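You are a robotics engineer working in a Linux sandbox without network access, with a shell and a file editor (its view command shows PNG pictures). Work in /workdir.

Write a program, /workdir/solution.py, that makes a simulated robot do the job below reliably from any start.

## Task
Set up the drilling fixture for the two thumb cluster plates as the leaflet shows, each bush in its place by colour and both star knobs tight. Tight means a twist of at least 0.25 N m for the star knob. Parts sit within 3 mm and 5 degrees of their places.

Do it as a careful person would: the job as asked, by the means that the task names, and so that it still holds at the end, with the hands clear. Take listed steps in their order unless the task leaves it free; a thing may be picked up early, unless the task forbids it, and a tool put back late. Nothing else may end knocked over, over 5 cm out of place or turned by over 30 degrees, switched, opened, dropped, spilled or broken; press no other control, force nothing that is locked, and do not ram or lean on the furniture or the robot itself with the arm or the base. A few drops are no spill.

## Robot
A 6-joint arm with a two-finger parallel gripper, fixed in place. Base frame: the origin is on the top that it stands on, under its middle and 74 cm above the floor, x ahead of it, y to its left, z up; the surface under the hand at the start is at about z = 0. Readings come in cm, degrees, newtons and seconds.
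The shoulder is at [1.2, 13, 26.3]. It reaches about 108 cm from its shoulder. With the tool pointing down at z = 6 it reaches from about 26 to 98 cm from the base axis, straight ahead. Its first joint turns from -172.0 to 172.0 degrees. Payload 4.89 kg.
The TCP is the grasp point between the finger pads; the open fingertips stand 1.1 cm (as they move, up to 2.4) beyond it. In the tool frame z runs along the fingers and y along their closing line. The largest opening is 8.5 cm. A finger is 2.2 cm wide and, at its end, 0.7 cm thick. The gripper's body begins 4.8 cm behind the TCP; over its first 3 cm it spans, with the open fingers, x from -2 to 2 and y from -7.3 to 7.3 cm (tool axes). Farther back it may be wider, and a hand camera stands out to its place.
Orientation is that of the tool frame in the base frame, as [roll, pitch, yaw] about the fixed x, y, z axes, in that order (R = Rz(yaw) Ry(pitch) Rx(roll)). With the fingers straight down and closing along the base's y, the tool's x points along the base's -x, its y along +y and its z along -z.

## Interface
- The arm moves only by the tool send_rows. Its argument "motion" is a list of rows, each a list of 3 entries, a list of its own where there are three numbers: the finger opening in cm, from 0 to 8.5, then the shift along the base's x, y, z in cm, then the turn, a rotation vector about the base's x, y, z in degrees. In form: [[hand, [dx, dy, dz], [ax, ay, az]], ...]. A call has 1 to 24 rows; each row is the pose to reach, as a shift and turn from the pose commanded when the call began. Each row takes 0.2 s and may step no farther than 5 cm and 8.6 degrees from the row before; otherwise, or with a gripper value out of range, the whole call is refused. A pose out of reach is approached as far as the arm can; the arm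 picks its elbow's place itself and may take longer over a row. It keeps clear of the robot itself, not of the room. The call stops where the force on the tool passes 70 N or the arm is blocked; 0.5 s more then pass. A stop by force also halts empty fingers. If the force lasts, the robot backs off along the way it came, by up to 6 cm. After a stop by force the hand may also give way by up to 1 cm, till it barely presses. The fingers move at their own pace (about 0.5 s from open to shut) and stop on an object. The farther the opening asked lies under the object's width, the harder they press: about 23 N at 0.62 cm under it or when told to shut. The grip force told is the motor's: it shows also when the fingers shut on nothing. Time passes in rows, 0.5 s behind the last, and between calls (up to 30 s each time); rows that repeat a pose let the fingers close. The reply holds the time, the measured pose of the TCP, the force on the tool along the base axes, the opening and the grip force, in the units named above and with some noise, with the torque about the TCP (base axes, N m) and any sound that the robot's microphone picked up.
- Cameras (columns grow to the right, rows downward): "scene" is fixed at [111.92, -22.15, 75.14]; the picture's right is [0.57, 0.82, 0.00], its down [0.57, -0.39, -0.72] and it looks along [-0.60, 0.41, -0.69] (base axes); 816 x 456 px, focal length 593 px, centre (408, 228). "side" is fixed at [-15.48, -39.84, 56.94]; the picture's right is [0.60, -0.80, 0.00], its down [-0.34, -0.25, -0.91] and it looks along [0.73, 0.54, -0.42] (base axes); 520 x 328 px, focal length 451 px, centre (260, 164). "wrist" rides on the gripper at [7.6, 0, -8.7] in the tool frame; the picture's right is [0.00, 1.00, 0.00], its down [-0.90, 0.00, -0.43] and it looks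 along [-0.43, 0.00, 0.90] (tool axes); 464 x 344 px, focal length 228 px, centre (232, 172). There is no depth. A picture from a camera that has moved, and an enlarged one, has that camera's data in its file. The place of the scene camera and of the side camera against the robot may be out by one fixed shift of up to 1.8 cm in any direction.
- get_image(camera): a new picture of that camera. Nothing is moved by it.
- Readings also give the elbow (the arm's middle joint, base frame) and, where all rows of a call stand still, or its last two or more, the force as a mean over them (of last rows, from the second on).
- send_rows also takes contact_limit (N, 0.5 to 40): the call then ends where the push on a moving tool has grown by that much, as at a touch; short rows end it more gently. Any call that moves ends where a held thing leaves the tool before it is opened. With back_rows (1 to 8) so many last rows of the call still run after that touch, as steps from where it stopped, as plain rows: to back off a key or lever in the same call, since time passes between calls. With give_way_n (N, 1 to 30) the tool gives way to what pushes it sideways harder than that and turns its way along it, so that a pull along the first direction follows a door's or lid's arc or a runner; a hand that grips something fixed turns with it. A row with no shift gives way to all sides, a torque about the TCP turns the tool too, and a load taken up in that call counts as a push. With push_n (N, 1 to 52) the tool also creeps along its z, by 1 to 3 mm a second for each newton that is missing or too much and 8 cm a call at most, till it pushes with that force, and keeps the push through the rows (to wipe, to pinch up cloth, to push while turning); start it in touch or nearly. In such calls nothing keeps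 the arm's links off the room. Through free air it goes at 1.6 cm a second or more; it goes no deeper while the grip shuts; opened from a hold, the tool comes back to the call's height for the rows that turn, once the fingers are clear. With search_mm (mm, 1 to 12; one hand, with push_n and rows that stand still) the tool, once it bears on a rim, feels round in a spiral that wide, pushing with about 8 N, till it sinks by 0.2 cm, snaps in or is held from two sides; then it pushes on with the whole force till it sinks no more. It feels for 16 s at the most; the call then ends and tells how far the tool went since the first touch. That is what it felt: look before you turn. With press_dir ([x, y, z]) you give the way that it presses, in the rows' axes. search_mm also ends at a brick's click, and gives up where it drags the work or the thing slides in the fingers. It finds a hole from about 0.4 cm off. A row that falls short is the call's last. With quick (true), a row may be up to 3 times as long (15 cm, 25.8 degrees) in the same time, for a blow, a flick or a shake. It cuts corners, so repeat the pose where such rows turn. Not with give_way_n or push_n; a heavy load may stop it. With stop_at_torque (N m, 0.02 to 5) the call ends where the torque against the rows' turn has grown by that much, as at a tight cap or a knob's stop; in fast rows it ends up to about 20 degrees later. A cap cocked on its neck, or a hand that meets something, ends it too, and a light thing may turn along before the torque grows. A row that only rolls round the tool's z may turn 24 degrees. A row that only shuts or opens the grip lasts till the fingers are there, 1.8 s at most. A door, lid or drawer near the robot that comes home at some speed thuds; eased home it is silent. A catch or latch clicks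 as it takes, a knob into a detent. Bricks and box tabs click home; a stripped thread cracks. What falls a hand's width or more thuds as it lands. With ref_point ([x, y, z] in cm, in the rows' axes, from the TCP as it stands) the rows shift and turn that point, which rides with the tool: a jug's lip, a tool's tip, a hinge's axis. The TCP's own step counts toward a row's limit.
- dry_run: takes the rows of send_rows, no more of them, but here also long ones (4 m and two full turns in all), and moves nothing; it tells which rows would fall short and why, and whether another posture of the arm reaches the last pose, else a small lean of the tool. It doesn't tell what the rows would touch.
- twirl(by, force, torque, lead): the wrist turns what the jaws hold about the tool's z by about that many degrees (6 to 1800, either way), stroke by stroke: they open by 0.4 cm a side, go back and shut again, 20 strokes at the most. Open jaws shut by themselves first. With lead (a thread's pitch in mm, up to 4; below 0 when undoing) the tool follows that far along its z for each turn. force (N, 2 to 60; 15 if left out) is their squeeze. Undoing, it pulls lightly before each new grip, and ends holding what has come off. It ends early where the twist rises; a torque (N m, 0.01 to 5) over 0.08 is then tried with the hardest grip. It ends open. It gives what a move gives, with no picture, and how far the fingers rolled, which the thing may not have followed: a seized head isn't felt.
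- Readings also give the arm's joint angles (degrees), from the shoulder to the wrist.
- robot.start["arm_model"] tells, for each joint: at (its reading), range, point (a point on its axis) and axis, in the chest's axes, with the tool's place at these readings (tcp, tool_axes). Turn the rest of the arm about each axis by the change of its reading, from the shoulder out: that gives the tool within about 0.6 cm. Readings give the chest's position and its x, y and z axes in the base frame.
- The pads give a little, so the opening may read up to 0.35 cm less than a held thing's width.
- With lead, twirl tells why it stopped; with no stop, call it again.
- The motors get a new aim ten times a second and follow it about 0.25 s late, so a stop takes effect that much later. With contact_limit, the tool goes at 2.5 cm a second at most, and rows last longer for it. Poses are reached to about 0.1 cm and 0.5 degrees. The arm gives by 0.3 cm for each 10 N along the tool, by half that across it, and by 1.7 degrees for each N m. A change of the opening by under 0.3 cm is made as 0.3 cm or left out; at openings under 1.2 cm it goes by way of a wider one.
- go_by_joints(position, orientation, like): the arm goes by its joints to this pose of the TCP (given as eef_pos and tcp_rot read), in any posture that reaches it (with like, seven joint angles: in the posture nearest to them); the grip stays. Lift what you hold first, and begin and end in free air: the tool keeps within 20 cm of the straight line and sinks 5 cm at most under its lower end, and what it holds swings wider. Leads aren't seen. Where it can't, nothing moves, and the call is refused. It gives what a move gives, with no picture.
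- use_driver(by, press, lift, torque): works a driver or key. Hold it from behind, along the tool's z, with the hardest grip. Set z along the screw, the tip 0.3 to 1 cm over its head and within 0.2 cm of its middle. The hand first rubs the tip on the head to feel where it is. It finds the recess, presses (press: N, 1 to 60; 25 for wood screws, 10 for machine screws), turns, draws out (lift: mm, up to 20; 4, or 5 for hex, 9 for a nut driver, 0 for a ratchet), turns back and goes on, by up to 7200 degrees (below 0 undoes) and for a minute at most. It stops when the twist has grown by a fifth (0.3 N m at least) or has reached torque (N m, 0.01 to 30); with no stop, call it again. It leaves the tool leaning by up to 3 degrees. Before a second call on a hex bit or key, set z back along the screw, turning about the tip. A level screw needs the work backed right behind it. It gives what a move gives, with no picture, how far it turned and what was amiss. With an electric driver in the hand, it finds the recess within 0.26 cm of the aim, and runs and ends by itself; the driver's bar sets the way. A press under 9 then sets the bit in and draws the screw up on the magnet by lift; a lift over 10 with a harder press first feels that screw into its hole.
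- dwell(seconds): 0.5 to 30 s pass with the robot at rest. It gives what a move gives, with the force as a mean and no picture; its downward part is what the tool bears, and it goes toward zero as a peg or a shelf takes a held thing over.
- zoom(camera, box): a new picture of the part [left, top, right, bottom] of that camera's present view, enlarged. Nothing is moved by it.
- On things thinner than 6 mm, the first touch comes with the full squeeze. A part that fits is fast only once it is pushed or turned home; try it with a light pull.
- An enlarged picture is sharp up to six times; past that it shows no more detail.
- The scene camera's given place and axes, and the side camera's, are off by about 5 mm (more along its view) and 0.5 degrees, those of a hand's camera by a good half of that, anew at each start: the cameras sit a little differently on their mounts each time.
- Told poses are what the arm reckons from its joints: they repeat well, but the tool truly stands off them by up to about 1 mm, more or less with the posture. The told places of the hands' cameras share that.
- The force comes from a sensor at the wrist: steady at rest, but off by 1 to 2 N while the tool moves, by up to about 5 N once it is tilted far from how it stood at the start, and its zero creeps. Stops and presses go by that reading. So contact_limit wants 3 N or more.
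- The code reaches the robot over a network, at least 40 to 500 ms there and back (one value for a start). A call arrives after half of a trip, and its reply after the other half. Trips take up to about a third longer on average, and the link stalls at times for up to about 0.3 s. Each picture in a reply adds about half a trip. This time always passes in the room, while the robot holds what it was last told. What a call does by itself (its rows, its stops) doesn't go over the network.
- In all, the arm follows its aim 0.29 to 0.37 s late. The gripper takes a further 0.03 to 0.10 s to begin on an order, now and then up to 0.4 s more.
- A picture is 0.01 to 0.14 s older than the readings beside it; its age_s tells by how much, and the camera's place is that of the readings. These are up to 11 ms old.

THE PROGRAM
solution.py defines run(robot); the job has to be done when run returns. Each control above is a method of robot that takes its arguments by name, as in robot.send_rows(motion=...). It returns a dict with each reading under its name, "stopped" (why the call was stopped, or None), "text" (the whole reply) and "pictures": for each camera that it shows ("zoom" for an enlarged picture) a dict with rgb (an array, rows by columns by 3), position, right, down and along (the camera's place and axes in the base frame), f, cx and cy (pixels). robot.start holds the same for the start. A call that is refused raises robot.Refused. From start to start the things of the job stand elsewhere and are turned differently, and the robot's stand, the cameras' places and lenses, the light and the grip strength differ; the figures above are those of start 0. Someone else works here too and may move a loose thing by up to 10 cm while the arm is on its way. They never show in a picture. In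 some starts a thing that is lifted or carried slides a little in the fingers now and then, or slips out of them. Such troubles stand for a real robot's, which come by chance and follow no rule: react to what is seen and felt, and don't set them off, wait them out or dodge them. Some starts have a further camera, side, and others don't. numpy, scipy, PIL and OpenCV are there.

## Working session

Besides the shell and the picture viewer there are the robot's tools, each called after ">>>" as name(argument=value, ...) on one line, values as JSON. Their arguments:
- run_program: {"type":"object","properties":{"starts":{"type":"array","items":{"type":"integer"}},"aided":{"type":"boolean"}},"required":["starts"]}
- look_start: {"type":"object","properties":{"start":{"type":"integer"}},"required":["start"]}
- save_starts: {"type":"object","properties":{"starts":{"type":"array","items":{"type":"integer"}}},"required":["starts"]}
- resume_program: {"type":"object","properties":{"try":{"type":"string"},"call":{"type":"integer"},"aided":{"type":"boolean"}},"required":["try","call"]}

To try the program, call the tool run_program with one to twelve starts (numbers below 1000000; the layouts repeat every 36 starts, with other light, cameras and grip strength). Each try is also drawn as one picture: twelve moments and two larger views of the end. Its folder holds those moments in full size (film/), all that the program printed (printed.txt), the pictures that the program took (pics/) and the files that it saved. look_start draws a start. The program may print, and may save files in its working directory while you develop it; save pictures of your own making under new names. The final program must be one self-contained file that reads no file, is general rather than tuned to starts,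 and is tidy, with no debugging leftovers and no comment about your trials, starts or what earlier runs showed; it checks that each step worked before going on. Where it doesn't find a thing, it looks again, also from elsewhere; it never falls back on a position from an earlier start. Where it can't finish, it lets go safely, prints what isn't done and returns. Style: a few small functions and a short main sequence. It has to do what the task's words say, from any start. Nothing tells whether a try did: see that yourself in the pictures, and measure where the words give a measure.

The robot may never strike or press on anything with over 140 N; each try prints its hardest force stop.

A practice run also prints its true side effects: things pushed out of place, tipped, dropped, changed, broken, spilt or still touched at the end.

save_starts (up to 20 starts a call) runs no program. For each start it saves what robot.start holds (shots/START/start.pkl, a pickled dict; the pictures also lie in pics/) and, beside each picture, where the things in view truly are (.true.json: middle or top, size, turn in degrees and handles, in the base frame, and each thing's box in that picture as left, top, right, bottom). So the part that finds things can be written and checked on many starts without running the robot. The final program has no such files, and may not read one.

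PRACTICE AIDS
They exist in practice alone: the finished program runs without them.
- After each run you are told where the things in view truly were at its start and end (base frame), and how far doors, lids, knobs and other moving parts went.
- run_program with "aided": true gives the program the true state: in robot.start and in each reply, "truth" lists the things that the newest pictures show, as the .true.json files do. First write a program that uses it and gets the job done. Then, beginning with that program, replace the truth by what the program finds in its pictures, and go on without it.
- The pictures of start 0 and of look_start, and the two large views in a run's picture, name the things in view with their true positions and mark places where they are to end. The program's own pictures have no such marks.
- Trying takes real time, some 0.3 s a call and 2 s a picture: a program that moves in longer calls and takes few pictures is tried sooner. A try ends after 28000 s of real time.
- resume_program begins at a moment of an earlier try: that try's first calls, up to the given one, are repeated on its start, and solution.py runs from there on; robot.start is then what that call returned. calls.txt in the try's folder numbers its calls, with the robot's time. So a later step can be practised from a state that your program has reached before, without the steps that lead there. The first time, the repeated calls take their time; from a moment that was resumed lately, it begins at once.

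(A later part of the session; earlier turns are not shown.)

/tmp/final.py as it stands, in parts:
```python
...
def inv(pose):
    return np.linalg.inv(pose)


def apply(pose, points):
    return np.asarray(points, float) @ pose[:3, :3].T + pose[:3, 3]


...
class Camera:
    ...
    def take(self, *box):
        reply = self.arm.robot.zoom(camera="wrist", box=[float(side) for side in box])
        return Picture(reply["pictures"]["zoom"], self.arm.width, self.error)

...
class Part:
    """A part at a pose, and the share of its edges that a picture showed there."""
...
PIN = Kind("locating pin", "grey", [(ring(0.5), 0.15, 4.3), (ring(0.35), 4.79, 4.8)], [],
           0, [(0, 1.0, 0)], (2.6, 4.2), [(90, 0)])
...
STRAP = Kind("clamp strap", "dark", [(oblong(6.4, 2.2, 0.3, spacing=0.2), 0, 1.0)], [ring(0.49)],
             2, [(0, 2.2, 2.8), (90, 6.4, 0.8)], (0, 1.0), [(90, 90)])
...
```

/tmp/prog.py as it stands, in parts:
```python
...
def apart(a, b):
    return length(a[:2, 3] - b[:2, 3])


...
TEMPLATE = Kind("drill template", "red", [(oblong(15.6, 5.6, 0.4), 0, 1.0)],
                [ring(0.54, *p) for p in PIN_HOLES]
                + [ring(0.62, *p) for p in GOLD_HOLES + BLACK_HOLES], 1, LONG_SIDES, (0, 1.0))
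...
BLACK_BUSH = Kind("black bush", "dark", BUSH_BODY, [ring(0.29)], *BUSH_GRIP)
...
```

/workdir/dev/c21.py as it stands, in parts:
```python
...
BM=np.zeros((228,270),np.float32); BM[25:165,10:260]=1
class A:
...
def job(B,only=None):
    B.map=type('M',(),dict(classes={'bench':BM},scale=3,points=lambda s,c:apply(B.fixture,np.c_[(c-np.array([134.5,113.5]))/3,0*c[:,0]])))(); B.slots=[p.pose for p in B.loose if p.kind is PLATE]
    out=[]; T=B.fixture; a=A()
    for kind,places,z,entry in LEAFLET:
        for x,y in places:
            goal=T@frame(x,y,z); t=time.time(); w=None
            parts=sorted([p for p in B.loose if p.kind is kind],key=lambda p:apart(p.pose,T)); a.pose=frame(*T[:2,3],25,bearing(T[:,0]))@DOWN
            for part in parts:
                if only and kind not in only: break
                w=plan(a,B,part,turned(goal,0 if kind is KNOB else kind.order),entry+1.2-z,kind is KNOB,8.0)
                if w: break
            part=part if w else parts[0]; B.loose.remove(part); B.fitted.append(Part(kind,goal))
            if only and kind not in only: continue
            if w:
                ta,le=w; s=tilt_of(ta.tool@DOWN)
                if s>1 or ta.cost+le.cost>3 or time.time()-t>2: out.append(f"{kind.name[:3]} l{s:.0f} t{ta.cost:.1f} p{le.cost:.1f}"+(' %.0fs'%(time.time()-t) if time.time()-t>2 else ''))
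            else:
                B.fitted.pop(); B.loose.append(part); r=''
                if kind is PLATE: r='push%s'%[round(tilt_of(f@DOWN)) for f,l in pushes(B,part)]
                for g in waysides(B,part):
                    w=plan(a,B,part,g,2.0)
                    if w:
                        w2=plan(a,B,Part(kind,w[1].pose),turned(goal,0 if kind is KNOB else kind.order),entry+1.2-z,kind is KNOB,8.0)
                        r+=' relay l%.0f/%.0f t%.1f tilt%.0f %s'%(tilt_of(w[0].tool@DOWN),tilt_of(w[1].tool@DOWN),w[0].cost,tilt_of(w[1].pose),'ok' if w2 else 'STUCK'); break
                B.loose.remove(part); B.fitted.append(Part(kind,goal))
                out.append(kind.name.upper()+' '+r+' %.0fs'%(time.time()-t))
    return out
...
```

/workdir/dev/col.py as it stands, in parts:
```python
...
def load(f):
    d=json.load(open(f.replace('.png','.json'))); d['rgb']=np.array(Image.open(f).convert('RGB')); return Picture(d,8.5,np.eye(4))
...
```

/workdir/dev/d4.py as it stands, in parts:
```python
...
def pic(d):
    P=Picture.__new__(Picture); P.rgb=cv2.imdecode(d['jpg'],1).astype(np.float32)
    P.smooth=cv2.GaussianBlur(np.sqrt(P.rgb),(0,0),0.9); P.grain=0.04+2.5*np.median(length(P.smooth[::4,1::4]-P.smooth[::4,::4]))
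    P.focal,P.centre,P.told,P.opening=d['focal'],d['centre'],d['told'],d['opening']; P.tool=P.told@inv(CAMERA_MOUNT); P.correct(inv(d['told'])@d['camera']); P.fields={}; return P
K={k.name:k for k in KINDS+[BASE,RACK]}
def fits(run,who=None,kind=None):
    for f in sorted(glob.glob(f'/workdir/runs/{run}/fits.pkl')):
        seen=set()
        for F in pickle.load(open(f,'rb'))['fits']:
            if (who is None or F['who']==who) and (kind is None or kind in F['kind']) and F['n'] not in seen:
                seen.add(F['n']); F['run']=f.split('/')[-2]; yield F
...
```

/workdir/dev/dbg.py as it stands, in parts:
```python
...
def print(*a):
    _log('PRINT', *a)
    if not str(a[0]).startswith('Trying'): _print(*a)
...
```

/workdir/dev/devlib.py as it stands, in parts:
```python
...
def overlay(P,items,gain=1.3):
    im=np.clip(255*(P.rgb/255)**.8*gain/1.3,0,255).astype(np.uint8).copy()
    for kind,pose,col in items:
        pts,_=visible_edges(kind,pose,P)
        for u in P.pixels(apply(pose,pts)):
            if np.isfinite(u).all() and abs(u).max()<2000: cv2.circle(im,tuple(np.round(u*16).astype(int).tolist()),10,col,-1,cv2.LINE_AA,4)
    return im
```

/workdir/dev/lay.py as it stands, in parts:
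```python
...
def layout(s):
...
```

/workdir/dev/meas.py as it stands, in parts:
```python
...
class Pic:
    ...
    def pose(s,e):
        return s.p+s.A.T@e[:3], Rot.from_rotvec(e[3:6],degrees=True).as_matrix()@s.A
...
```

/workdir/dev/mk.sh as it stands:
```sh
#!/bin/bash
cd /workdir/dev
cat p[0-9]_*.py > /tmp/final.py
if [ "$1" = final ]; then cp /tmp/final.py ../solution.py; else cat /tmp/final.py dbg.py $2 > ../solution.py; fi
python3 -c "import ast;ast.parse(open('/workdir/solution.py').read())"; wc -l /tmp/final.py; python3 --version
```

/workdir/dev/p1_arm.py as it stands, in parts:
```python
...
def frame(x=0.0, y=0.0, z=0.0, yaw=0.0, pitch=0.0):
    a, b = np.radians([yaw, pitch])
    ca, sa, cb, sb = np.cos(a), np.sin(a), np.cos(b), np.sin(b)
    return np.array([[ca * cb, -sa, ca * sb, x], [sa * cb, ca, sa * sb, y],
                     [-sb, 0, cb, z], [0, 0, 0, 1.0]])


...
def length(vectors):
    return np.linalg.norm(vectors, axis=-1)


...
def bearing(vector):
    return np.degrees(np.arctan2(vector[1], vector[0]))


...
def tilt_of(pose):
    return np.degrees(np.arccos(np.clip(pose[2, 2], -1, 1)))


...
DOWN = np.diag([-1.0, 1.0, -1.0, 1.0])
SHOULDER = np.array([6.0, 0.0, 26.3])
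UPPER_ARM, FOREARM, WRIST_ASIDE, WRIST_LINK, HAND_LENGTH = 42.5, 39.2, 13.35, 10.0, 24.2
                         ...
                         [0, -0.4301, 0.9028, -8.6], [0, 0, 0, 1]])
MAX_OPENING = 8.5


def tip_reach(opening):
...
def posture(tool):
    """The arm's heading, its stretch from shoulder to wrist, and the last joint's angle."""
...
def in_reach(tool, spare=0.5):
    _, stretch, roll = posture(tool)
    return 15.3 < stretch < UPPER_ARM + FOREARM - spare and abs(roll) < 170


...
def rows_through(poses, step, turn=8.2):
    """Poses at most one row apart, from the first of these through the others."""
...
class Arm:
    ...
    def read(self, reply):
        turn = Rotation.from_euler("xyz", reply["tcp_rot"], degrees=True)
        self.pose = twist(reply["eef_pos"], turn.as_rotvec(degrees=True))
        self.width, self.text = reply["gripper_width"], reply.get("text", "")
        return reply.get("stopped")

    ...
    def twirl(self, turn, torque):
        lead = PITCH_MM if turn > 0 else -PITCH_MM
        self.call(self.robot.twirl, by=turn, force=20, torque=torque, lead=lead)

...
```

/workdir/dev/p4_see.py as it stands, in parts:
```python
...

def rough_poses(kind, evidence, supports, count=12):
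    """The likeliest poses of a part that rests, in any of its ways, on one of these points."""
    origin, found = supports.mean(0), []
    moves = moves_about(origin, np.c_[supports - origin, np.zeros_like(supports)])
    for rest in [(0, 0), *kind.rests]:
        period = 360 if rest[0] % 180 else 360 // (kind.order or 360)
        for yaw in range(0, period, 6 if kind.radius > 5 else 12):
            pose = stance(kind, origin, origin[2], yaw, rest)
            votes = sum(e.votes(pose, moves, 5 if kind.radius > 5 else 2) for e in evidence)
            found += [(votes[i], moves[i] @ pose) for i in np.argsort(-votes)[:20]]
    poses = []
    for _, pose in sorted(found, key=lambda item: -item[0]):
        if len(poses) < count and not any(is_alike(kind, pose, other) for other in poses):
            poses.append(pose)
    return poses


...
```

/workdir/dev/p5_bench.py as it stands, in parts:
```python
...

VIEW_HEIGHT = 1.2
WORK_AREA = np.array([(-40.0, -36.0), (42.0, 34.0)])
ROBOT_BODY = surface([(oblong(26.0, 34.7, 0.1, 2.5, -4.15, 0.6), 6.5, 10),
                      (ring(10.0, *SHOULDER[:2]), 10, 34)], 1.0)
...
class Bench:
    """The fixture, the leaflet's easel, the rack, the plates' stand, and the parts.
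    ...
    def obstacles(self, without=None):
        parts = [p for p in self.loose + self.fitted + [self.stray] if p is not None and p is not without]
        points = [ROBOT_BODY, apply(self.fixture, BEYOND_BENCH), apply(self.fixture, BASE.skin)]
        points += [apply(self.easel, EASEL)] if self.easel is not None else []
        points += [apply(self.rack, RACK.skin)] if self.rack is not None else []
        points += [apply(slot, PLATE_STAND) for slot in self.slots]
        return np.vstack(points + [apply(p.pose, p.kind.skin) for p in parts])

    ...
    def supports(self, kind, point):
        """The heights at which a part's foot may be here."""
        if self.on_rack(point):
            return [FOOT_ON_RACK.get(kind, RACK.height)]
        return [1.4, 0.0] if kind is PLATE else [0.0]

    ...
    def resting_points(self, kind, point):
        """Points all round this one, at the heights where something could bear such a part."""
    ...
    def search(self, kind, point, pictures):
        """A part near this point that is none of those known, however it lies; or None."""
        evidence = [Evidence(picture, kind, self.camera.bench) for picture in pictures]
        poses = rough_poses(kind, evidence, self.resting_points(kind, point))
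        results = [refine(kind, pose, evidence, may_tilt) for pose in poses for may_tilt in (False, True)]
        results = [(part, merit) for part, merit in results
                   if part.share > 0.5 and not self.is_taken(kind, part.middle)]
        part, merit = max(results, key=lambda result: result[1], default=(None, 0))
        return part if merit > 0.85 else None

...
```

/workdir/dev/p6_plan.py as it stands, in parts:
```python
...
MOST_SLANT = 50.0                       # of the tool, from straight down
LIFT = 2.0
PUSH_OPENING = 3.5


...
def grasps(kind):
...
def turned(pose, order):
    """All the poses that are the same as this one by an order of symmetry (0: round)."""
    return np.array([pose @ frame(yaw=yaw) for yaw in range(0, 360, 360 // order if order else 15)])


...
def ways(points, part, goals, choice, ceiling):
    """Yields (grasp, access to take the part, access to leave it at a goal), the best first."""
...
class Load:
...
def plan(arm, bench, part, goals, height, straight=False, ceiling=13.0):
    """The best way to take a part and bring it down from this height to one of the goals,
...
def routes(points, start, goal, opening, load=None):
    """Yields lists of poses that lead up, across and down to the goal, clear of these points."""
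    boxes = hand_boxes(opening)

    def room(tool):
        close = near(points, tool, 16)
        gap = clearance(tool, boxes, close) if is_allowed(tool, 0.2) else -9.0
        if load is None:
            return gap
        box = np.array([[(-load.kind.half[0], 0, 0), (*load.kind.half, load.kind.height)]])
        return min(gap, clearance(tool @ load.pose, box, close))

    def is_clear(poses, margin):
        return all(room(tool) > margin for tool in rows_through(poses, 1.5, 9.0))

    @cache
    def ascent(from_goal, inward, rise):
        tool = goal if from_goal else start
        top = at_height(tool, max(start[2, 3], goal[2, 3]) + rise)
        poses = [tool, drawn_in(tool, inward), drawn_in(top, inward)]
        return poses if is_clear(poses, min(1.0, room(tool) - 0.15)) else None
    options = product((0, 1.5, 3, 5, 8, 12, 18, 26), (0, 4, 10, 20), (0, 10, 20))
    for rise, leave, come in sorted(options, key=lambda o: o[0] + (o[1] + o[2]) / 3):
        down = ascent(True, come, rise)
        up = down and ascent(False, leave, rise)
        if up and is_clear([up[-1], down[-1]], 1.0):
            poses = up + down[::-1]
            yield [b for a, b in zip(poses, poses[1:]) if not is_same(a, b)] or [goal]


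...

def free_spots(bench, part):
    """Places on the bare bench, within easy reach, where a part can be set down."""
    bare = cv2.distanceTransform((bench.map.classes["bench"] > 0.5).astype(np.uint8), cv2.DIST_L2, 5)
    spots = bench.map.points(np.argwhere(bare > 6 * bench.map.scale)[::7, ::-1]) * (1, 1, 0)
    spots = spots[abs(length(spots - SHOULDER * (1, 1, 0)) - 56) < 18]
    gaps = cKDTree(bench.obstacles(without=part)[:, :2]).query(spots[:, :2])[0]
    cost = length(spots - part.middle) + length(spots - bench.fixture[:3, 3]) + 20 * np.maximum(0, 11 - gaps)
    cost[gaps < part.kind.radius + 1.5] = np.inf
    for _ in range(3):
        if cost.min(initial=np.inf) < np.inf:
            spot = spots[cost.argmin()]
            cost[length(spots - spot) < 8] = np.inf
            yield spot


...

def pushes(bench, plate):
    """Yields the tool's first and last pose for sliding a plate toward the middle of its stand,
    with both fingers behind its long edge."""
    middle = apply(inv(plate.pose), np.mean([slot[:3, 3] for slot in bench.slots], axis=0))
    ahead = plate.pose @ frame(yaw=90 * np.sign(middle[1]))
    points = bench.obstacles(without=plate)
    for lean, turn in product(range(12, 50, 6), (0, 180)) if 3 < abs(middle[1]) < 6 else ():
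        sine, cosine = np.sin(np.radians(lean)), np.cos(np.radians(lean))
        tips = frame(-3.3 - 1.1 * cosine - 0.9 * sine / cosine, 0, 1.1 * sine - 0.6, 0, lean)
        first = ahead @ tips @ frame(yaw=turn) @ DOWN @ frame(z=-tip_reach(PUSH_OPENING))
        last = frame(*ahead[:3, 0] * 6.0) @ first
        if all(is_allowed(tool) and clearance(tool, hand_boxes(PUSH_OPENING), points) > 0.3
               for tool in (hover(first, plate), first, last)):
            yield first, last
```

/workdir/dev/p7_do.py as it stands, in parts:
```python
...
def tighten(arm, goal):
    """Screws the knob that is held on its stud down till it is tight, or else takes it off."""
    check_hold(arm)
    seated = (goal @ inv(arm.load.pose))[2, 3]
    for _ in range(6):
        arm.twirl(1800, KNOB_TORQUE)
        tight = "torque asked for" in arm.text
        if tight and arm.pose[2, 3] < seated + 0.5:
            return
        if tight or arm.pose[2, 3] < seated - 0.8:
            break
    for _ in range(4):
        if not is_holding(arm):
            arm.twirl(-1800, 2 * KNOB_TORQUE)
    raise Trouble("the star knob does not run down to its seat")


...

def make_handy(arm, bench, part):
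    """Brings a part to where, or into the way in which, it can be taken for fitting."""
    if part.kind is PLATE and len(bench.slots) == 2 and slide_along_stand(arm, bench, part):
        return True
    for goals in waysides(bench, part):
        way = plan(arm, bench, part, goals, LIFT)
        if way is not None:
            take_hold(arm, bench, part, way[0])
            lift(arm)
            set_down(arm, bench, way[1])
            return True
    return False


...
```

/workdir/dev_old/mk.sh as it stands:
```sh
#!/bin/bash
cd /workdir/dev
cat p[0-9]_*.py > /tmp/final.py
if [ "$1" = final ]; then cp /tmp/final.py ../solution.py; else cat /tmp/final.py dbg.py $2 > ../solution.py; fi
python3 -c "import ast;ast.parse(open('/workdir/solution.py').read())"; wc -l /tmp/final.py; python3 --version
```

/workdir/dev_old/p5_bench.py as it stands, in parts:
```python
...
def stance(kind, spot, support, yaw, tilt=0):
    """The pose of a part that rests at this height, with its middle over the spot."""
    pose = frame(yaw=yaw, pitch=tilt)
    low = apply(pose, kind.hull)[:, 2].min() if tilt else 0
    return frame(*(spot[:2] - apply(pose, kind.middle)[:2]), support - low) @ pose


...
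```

```bash
cd /workdir/dev; cat > c27.py <<'E'
from d4 import *
H=pickle.load(open('/workdir/runs/026_start21/fits.pkl','rb'))['hunts']
print([(h['n'],h['kind'],apply(inv(h['fixture']),h['point']).round(1).tolist()) for h in H])
ims=[overlay(pic(p),[]) for h in (H[0],H[-3]) for p in h['pics']]
cv2.imwrite('/tmp/d.png',np.vstack([np.hstack(ims[:3]),np.hstack(ims[3:6])])[...,::-1])
E
python3 c27.py
```

```text
[(142, 'thumb cluster plate', [-8.0, 0.3, 2.0]), (173, 'thumb cluster plate', [-30.9, -2.9, 2.0]), (224, 'thumb cluster plate', [29.8, -3.1, 2.0]), (253, 'thumb cluster plate', [30.1, -2.9, 2.0]), (264, 'thumb cluster plate', [-8.0, 0.0, 2.0]), (276, 'thumb cluster plate', [8.0, 0.0, 2.0]), (288, 'thumb cluster plate', [26.0, 0.0, 2.0]), (321, 'thumb cluster plate', [29.9, -3.0, 2.0])]
```

View /tmp/d.png

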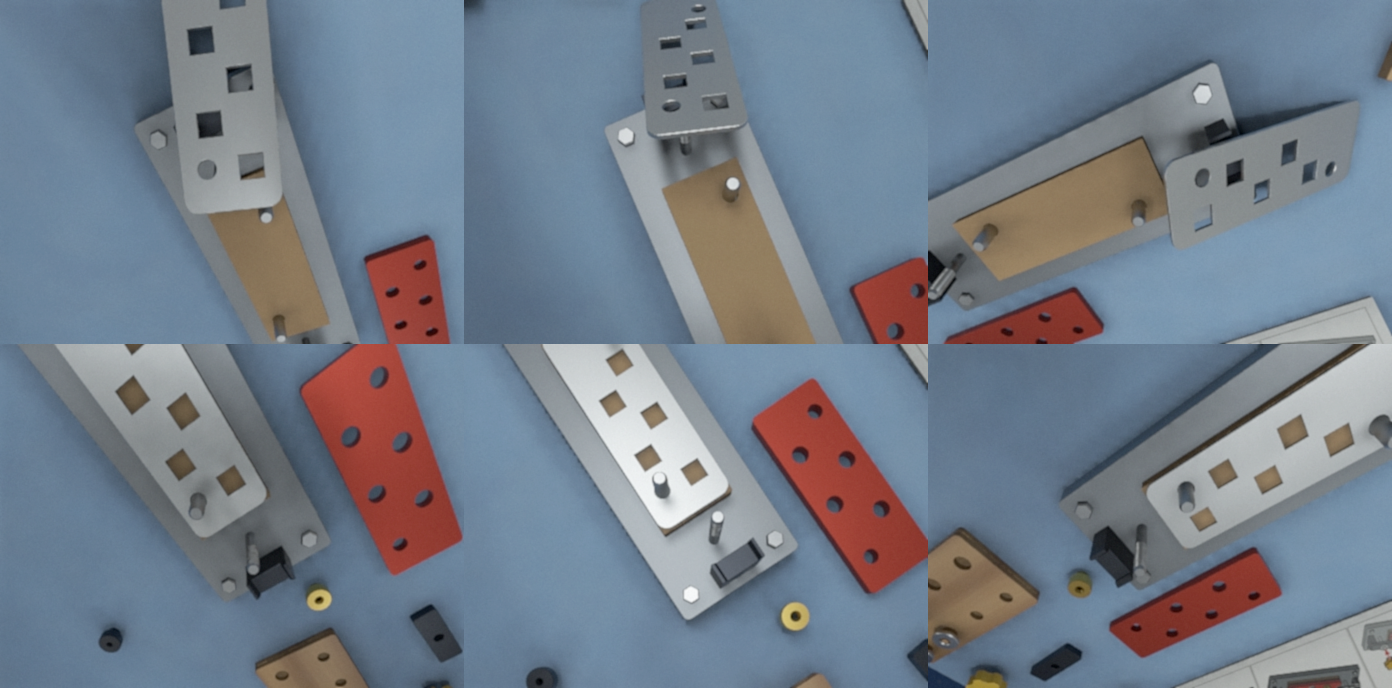

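```bash
cd /workdir/dev; python3 - <<'E'
def sub(f,a,b):
    s=open(f).read(); assert s.count(a)==1,(f,a,s.count(a)); open(f,'w').write(s.replace(a,b))
sub('p1_arm.py','''    _, stretch, roll = posture(tool)
    return 15.3 < stretch < UPPER_ARM + FOREARM - spare and abs(roll) < 170
''','''    heading, stretch, roll = posture(tool)
    return heading > POST_HEADING and 15.3 < stretch < UPPER_ARM + FOREARM - spare and abs(roll) < 170
''')
sub('p1_arm.py','''MAX_OPENING = 8.5
''','''MAX_OPENING = 8.5
POST_HEADING = -105.0       # turned farther, the arm meets the post on its platform
''')
sub('p4_see.py','''def rough_poses(kind, evidence, supports, count=12):
    """The likeliest poses of a part that rests, in any of its ways, on one of these points."""''','''def rough_poses(kind, rests, evidence, supports, count=12):
    """The likeliest poses of a part that rests, in one of these ways, on one of these points."""''')
sub('p4_see.py','for rest in [(0, 0), *kind.rests]:','for rest in rests:')
sub('p5_bench.py','''        poses = rough_poses(kind, evidence, self.resting_points(kind, point))
''','''        supports = self.resting_points(kind, point)
        poses = rough_poses(kind, [(0, 0), *kind.rests], evidence, supports)
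        if kind.radius > 3:
            poses += rough_poses(kind, PROPPED, evidence, supports[supports[:, 2] < 3.2], 8)
''')
sub('p5_bench.py','''VIEW_HEIGHT = 1.2
''','''VIEW_HEIGHT = 1.2
PROPPED = [(tilt, 0) for tilt in (-38, -26, -14, 14, 26, 38)]       # a long part with one end up
''')
sub('p6_plan.py','''    def room(tool):
''','''    def room(tool, sag=0.0):
''')
sub('p6_plan.py','''        box = np.array([[(-load.kind.half[0], 0, 0), (*load.kind.half, load.kind.height)]])
''','''        low = (-load.kind.half[0], 0, -sag * load.kind.radius)
        box = np.array([[low, (*load.kind.half, load.kind.height)]])
''')
sub('p6_plan.py','''    def is_clear(poses, margin):
        return all(room(tool) > margin for tool in rows_through(poses, 1.5, 9.0))
''','''    def is_clear(poses, margin, sag=0.0):
        return all(room(tool, sag) > margin for tool in rows_through(poses, 1.5, 9.0))
''')
sub('p6_plan.py','if up and is_clear([up[-1], down[-1]], 1.0):','if up and is_clear([up[-1], down[-1]], 1.0, SAG):')
sub('p6_plan.py','''LIFT = 2.0
''','''LIFT = 2.0
SAG = 0.2                               # the slope that a carried part may take without harm
''')
s=open('p6_plan.py').read()
a=s.index('def free_spots'); b=s.index('def pushes')
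s=s[:a]+'''def free_spots(bench, part, others):
    """Places on the bare bench, within easy reach, where a part can be set down."""
    bare = cv2.distanceTransform((bench.map.classes["bench"] > 0.5).astype(np.uint8), cv2.DIST_L2, 5)
    spots = bench.map.points(np.argwhere(bare > 4 * bench.map.scale)[::7, ::-1]) * (1, 1, 0)
    outward = (spots - SHOULDER)[:, :2]
    spots = spots[(abs(length(outward) - 56) < 18) & (bearing(outward.T) > POST_HEADING + 18)]
    gaps = others.query(spots[:, :2])[0]
    cost = length(spots - part.middle) + length(spots - bench.fixture[:3, 3]) + 20 * np.maximum(0, 11 - gaps)
    cost[gaps < part.kind.half[1] + 2] = np.inf
    for _ in range(4):
        if cost.min(initial=np.inf) < np.inf:
            spot = spots[cost.argmin()]
            cost[length(spots - spot) < 8] = np.inf
            yield spot


def waysides(bench, part, goals):
    """Yields sets of poses in which a part could be set down so that it is better to take."""
    kind, points = part.kind, bench.obstacles(without=part)
    others = cKDTree(points[:, :2])
    plain = [grasp for grasp in grasps(kind) if grasp.style[1:] == (0, 0)]

    def is_handy(pose):
        return (others.query(apply(pose, kind.skin)[:, :2])[0].min() > 1.0 and
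                (kind.order != 1 or next(ways(points, Part(kind, pose), goals, plain, 7.0), None)))
    rests = [(0, 0)] + [rest for rest in kind.rests if rest[0] < min(100, tilt_of(part.pose) + 10)]
    spots = [part.middle] if kind.order == 1 and part.middle[2] < 0.8 else []
    for spot, rest in product(spots + list(free_spots(bench, part, others)), rests[::-1] if kind is PIN else rests):
        for fall in (0, 0.7) if rest[0] == 90 or kind is STRAP else (0,):
            poses = [pose for pose in (stance(kind, spot, fall, yaw, rest) for yaw in range(0, 360, 15))
                     if all(is_handy(frame(*spot, turn) @ frame(*-spot) @ pose) for turn in (-6, 6))]
            if poses:
                yield np.array(poses)


'''+s[b:]
open('p6_plan.py','w').write(s)
sub('p7_do.py','def make_handy(arm, bench, part):','def make_handy(arm, bench, part, goals):')
sub('p7_do.py','''    for goals in waysides(bench, part):
        way = plan(arm, bench, part, goals, LIFT)''','''    for places in waysides(bench, part, goals):
        way = plan(arm, bench, part, places, LIFT)''')
sub('p7_do.py','make_handy(arm, bench, part):\n            return False','make_handy(arm, bench, part, goals):\n            return False')
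sub('p7_do.py','''    for _ in range(6):
        arm.twirl(1800''','''    for _ in range(9):
        arm.twirl(1800''')
E
cat > c28.py <<'E'
from d4 import *
import time
def bench_of(h):
    B=Bench(type('C',(),dict(bench=h['colour']))(),h['fixture']); B.easel,B.rack,B.slots=h['easel'],h['rack'],h['slots']
    B.loose=[Part(K[n],p) for n,p in h['loose']]; B.fitted=[Part(K[n],p) for n,p in h['fitted']]; return B
if __name__=='__main__':
  H=pickle.load(open('/workdir/runs/026_start21/fits.pkl','rb'))['hunts']; ims=[]
  for h in (H[0],H[4]):
    B=bench_of(h); P=[pic(p) for p in h['pics']]; t=time.time(); r=B.search(K[h['kind']],h['point'],P)
    print(time.time()-t, r and (apply(inv(B.fixture),r.middle),tilt_of(r.pose),r.share))
    ims+=[overlay(p,[(r.kind,r.pose,(255,0,0))] if r else []) for p in P]
    if r:
        B.stray=r; a=type('A',(),dict(can_follow=lambda s,*a:True,pose=frame(*B.fixture[:2,3],25,bearing(B.fixture[:,0]))@DOWN))()
        w=plan(a,B,r,turned(B.fixture@frame(z=2.7),1),3.7,False,13); print(w and (w[0].cost,w[1].cost,tilt_of(w[0].tool@DOWN),tilt_of(w[1].tool@DOWN),w[0].style))
  cv2.imwrite('/tmp/d.png',np.vstack([np.hstack(ims[:3]),np.hstack(ims[3:6])])[...,::-1])
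E
python3 c28.py
```

```text
11.594682931900024 (array([-14.63,   2.14,   4.08]), np.float64(30.545342379466614), np.float64(0.7498522558155646))
(np.float64(1.4400999970015307), np.float64(1.0981088819560734), np.float64(30.545342379466614), np.float64(0.0), ((0, 5.6, 7), 0, 0))
12.102400541305542 (array([-15.52,   2.84,   3.75]), np.float64(28.158518054770354), np.float64(0.7088903079706209))
None
```

View /tmp/d.png

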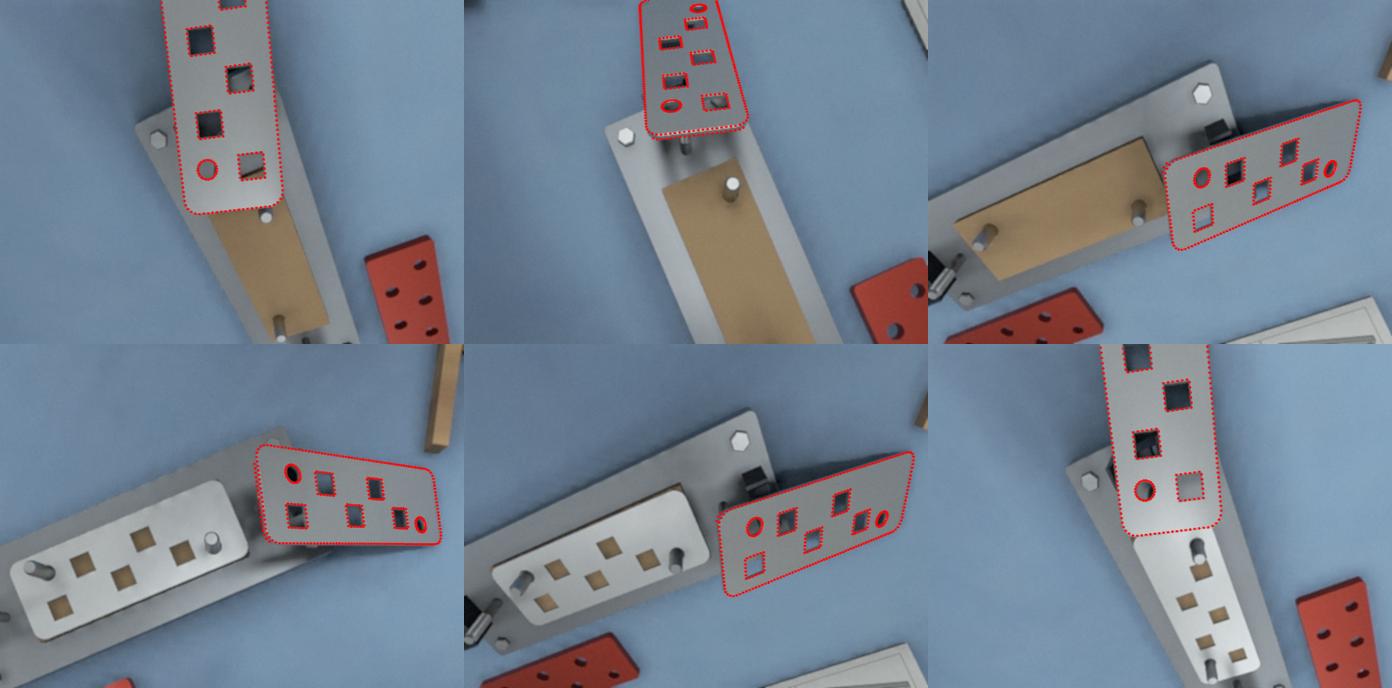

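```bash
cd /workdir/dev; cat ../tr.py; sed -i 's/for g in waysides(B,part):/for g in waysides(B,part,turned(goal,0 if kind is KNOB else kind.order)):/' c21.py; sed -i "s/r+=' relay l/r+=' at %s'%apply(inv(T),w[1].pose[:3,3])[:2].round(0)+' relay l/" c21.py; (timeout 550 python3 c21.py 0 1 2 3 4 5 6 7 8 9 > /tmp/a.txt 2>&1 & timeout 550 python3 c21.py 10 11 12 13 14 15 16 17 18 19 > /tmp/b.txt 2>&1; wait); cat /tmp/a.txt /tmp/b.txt | cut -c1-400
```

```text
import json,glob,sys,numpy as np
def truth(s):
    T={}
    for f in glob.glob(f'shots/{s}/pics/*.true.json'):
        for t in json.load(open(f))['things']:
            T[(t['name'],tuple(t['centre']))]=t
    return list(T.values())
if __name__=='__main__':
  for s in range(20):
    T=truth(s)
    print(s,len(T),'; '.join(f"{t['name'].replace('drill ','').replace('clamp ','').replace('thumb cluster ','').replace('locating ','').replace('star ','').replace('backing ','').replace(' bush','')} r{np.hypot(*t['centre'][:2]):.0f} z{t['centre'][2]}"+(f" TILT{t['tilt']} {t['size']}" if t['tilt'] else '') for t in sorted(T,key=lambda t:t['name'])))
  import collections
  print(collections.Counter((t['name'],tuple(t['size'])) for s in range(20) for t in truth(s)))
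  print(set(k for s in range(20) for t in truth(s) for k in t))
Traceback (most recent call last):
  File "/workdir/dev/c21.py", line 1, in <module>
    from lay import *
  File "/workdir/dev/lay.py", line 2, in <module>
    from devlib import *
  File "/workdir/dev/devlib.py", line 7, in <module>
    np.set_printoptions(precision=2,suppress=True,linewidth=200)
    ^^
NameError: name 'np' is not defined
10 thu l12 t0.5 p2.2 | gol l0 t0.0 p0.1 2s | bla l0 t0.0 p0.0 2s | bla l0 t0.0 p1.0 2s
11 gol l0 t0.3 p0.1 3s | gol l0 t0.1 p0.0 2s | bla l0 t0.0 p1.0 2s | STAR KNOB  at [ 13. -16.] relay l6/6 t0.2 tilt0 ok 1s
12 thu l18 t0.7 p2.3 | THUMB CLUSTER PLATE push[36, 42, 42, 48, 48] 2s | bla l0 t0.0 p1.0 2s
13 thu l12 t0.5 p2.1 | bla l0 t0.0 p1.0 2s
14 BLACK BUSH  13s | cla l18 t0.9 p0.6
15 thu l12 t0.4 p1.8 | bla l0 t0.0 p1.0 2s
16 thu l18 t0.7 p2.4 | bla l0 t0.0 p1.0 2s | CLAMP STRAP  at [  8. -16.] relay l12/12 t0.6 tilt0 ok 2s
17 thu l6 t0.3 p1.5 | gol l0 t0.3 p0.1 3s | gol l0 t0.2 p0.0 2s | BLACK BUSH  7s | STAR KNOB  at [  8. -16.] relay l6/6 t0.2 tilt0 ok 1s | STAR KNOB  at [ 13. -16.] relay l12/12 t0.5 tilt0 ok 1s
18 bla l0 t0.0 p1.0 2s | cla l6 t2.4 p0.4 3s
19 bla l0 t0.0 p0.3 4s | STAR KNOB  at [ 11. -16.] relay l6/6 t0.2 tilt0 ok 1s | STAR KNOB  at [ 11. -16.] relay l12/12 t0.4 tilt0 ok 1s
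```

```bash
cd /workdir/dev; timeout 550 python3 c21.py 0 1 2 3 4 5 6 7 8 9 | cut -c1-400; grep -h "plan black" ../runs/021_start14/log.txt ../runs/021_start17/log.txt | cut -c1-200 | head -20
```

```text
0 thu l18 t0.6 p2.3 | thu l12 t0.4 p2.1 | gol l0 t0.0 p0.1 2s | gol l0 t0.0 p0.0 2s | bla l0 t0.0 p0.0 3s | bla l0 t0.0 p1.0 3s
1 thu l6 t0.2 p1.7 | bla l0 t0.0 p0.0 2s | bla l0 t0.0 p1.0 3s
2 thu l24 t0.8 p2.8 | gol l0 t0.0 p0.0 2s | gol l12 t0.6 p0.4 4s | bla l0 t0.0 p1.0 2s
3 thu l6 t0.3 p1.7 | bla l0 t0.0 p0.0 2s | bla l0 t0.0 p1.0 2s
4 bla l0 t0.0 p1.0 2s | cla l12 t0.7 p0.4
5 bla l0 t0.0 p1.0 4s | STAR KNOB  at [ 11. -16.] relay l12/12 t0.4 tilt0 ok 1s
6 bla l0 t0.0 p1.0 2s | STAR KNOB  at [  8. -16.] relay l12/12 t0.4 tilt0 ok 1s | STAR KNOB  at [ 11. -16.] relay l24/24 t1.4 tilt0 ok 1s
7 bla l0 t0.0 p1.0 2s | STAR KNOB  at [ 11. -16.] relay l6/6 t0.2 tilt0 ok 1s
8 thu l12 t0.6 p1.8 | thu l18 t0.7 p2.3 | DRILL TEMPLATE  at [21. 14.] relay l0/0 t0.0 tilt0 STUCK 3s | bla l0 t0.2 p0.0 2s | bla l0 t0.1 p1.0 3s
9 thu l48 t1.6 p3.6 | bla l0 t0.3 p1.0 5s
 479.0 c321    plan black bush [ 4.87 -9.43  0.  ] tilt 0 to [-1.4  1.3  3.4] 0 cpu 1.7 dry 0 slant 0/0 tool [ 0.  -0.   3.6] take 0.0/3.15 leave 0.0/3.15
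 516.5 c346    plan black bush [34.65 -2.9   0.45] tilt 63 to [ 0.8 -1.3  3.4] 0 cpu 0.3 dry 0 None
 516.5 c346    plan black bush [34.65 -2.9   0.45] tilt 63 to [ 16.5  -25.17   0.  ] 0 cpu 0.3 dry 0 None
 516.5 c347    plan black bush [34.65 -2.9   0.45] tilt 63 to [ 15.65 -25.17   0.45] 63 cpu 0.1 dry 0 slant 3/3 tool [-1.92  0.    2.23] take 0.1/3.15 leave 0.1/3.15
 555.0 c373    plan black bush [ 21.17 -23.43   1.95] tilt 180 to [ 0.8 -1.3  3.4] 0 cpu 0.1 dry 0 None
 555.0 c373    plan black bush [ 21.17 -23.43   1.95] tilt 180 to [ 16.5  -25.17   0.  ] 0 cpu 0.1 dry 0 None
 555.0 c373    plan black bush [ 21.17 -23.43   1.95] tilt 180 to [ 15.65 -25.17   0.45] 63 cpu 0.1 dry 0 None
 555.0 c373    plan black bush [ 21.17 -23.43   1.95] tilt 180 to [ 15.55 -25.17   0.98] 90 cpu 0.9 dry 0 None
 555.0 c374    plan black bush [ 21.17 -23.43   1.95] tilt 180 to [ 15.55 -25.17   1.68] 90 cpu 0.8 dry 0 slant 42/48 tool [-1.07  0.   -0.81] take 1.5/3.15 leave 3.8/3.15
 593.7 c397    plan black bush [ 21.18 -23.44   1.89] tilt 180 to [ 0.8 -1.3  3.4] 0 cpu 0.1 dry 0 None
 593.7 c397    plan black bush [ 21.18 -23.44   1.89] tilt 180 to [ 16.5  -25.17   0.  ] 0 cpu 0.1 dry 0 None
 593.7 c397    plan black bush [ 21.18 -23.44   1.89] tilt 180 to [ 15.65 -25.17   0.45] 63 cpu 0.1 dry 0 None
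 593.7 c397    plan black bush [ 21.18 -23.44   1.89] tilt 180 to [ 15.55 -25.17   0.98] 90 cpu 0.8 dry 0 None
 593.7 c398    plan black bush [ 21.18 -23.44   1.89] tilt 180 to [ 15.55 -25.17   1.68] 90 cpu 0.8 dry 0 slant 42/48 tool [-1.07  0.   -0.81] take 2.2/3.15 leave 3.8/3.15
 638.1 c424    plan black bush [ 15.59 -24.96   0.9 ] tilt 90 to [ 0.8 -1.3  3.4] 0 cpu 0.3 dry 0 None
 638.1 c425    plan black bush [ 15.59 -24.96   0.9 ] tilt 90 to [ 16.5  -25.17   0.  ] 0 cpu 0.3 dry 0 slant 42/48 tool [-1.84  0.    2.62] take 1.5/3.15 leave 4.2/3.15
 675.9 c448    plan black bush [ 16.42 -25.34   0.92] tilt 90 to [ 0.8 -1.3  3.4] 0 cpu 0.1 dry 0 None
 675.9 c448    plan black bush [ 16.42 -25.34   0.92] tilt 90 to [ 16.5  -25.17   0.  ] 0 cpu 0.1 dry 0 None
 675.9 c449    plan black bush [ 16.42 -25.34   0.92] tilt 90 to [ 15.65 -25.17   0.45] 63 cpu 0.1 dry 0 slant 18/9 tool [-2.12  0.    2.06] take 0.6/3.15 leave 0.3/3.15
 716.3 c479    plan black bush [ 15.69 -24.87   0.32] tilt 63 to [ 0.8 -1.3  3.4] 0 cpu 3.2 dry 2 slant 33/30 tool [-0.9   0.    3.72] take 1.5/3.15 leave 2.6/3.15grep: ../runs/021_start14/log.txt: No such file or directory
```

```bash
cd /workdir/dev; cat > c29.py <<'E'
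from c21 import *
import prog
def setup(s):
    B=layout(s); B.map=type('M',(),dict(classes={'bench':BM},scale=3,points=lambda s,c:apply(B.fixture,np.c_[(c-np.array([134.5,113.5]))/3,0*c[:,0]])))(); T=B.fixture
    a=A(); a.pose=frame(*T[:2,3],25,bearing(T[:,0]))@DOWN; return B,T,a
for s in (14,17):
    B,T,a=setup(s)
    for p in B.loose:
        if p.kind is BLACK_BUSH:
            print(s,apply(inv(T),p.middle),tilt_of(p.pose),p.pose[2,3], [(q.kind.name,apply(inv(T),q.middle)[:2].round(1).tolist()) for q in B.loose if q is not p and apart(q.pose,p.pose)<8])
            g=turned(T@frame(0.8,-1.3,3.4),0)
            for pl in waysides(B,p,g):
                w=plan(a,B,p,pl,2.0); print('   ',apply(inv(T),pl[0][:3,3]),len(pl),round(tilt_of(pl[0])),w and w[0].cost)
                if w: break
B,T,a=setup(8); p=[p for p in B.loose if p.kind is TEMPLATE][0]; g=turned(T@frame(z=3.3),1)
print(T[:2,3],bearing(T[:,0]),apply(inv(T),p.middle),bearing((inv(T)@p.pose)[:,0]),apply(inv(T),B.easel[:3,3]))
for pl in waysides(B,p,g):
    print([round(bearing((inv(T)@q)[:,0])) for q in pl]); w=plan(a,B,p,pl,2.0); print(bearing((inv(T)@w[1].pose)[:,0]))
    q=Part(TEMPLATE,w[1].pose); B.loose.remove(p); B.loose.append(q); print(plan(a,B,q,g,3.1,False,8.0)); break
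E
python3 c29.py
```

```text
14 [18.02 -9.51  0.95] 0.0 0.0 [('gold bush', [11.5, -9.4]), ('gold bush', [22.2, -15.6])]
    [ 13.5  -24.17   0.  ] 24 0 0.01422214778680995
14 [35.52 -3.02  0.28] 63.0 -0.14643539642846864 [('clamp washer', [31.9, 1.2])]
    [ 13.5  -24.17   0.  ] 24 0 None
    [ 12.65 -24.17   0.45] 24 63 None
    [ 23.17 -25.5    0.  ] 24 0 None
    [ 22.32 -25.5    0.45] 24 63 None
    [-7.83 12.17  0.  ] 24 0 None
    [-8.68 12.17  0.45] 24 63 None
    [ -9.5 -25.5   0. ] 24 0 None
    [-10.35 -25.5    0.45] 24 63 None
17 [ 4.85 -9.41  0.95] 0.0 0.0 [('clamp strap', [5.3, -15.8])]
    [ 19.5  -17.83   0.  ] 24 0 0.02090093679696433
17 [35.55 -2.92  0.08] 63.0 -0.3464353964284687 [('clamp washer', [28.0, 1.2]), ('clamp washer', [32.0, 1.2])]
    [ 19.5  -17.83   0.  ] 24 0 None
    [ 18.65 -17.83   0.45] 24 63 None
    [ 16.17 -25.5    0.  ] 24 0 None
    [ 15.32 -25.5    0.45] 24 63 None
    [ -2.5 -25.5   0. ] 24 0 None
    [ -3.35 -25.5    0.45] 24 63 None
    [-11.83 -25.5    0.  ] 24 0 None
    [-12.68 -25.5    0.45] 24 63 None
[ 51.95 -25.75] -44.99 [21.07 13.5   0.5 ] -164.01 [-0.17 20.17  0.  ]
[165, -150, -15, 0, 15, 30]
-150.01000000000002
(<prog.Access object at 0x7f56124cc850>, <prog.Access object at 0x7f5612484850>)
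```

```bash
cd /workdir/dev; sed -i 's/by=turn, force=20,/by=turn, force=14,/' p1_arm.py; ./mk.sh dev
```

```text
1621 /tmp/final.py
Python 3.13.15
```

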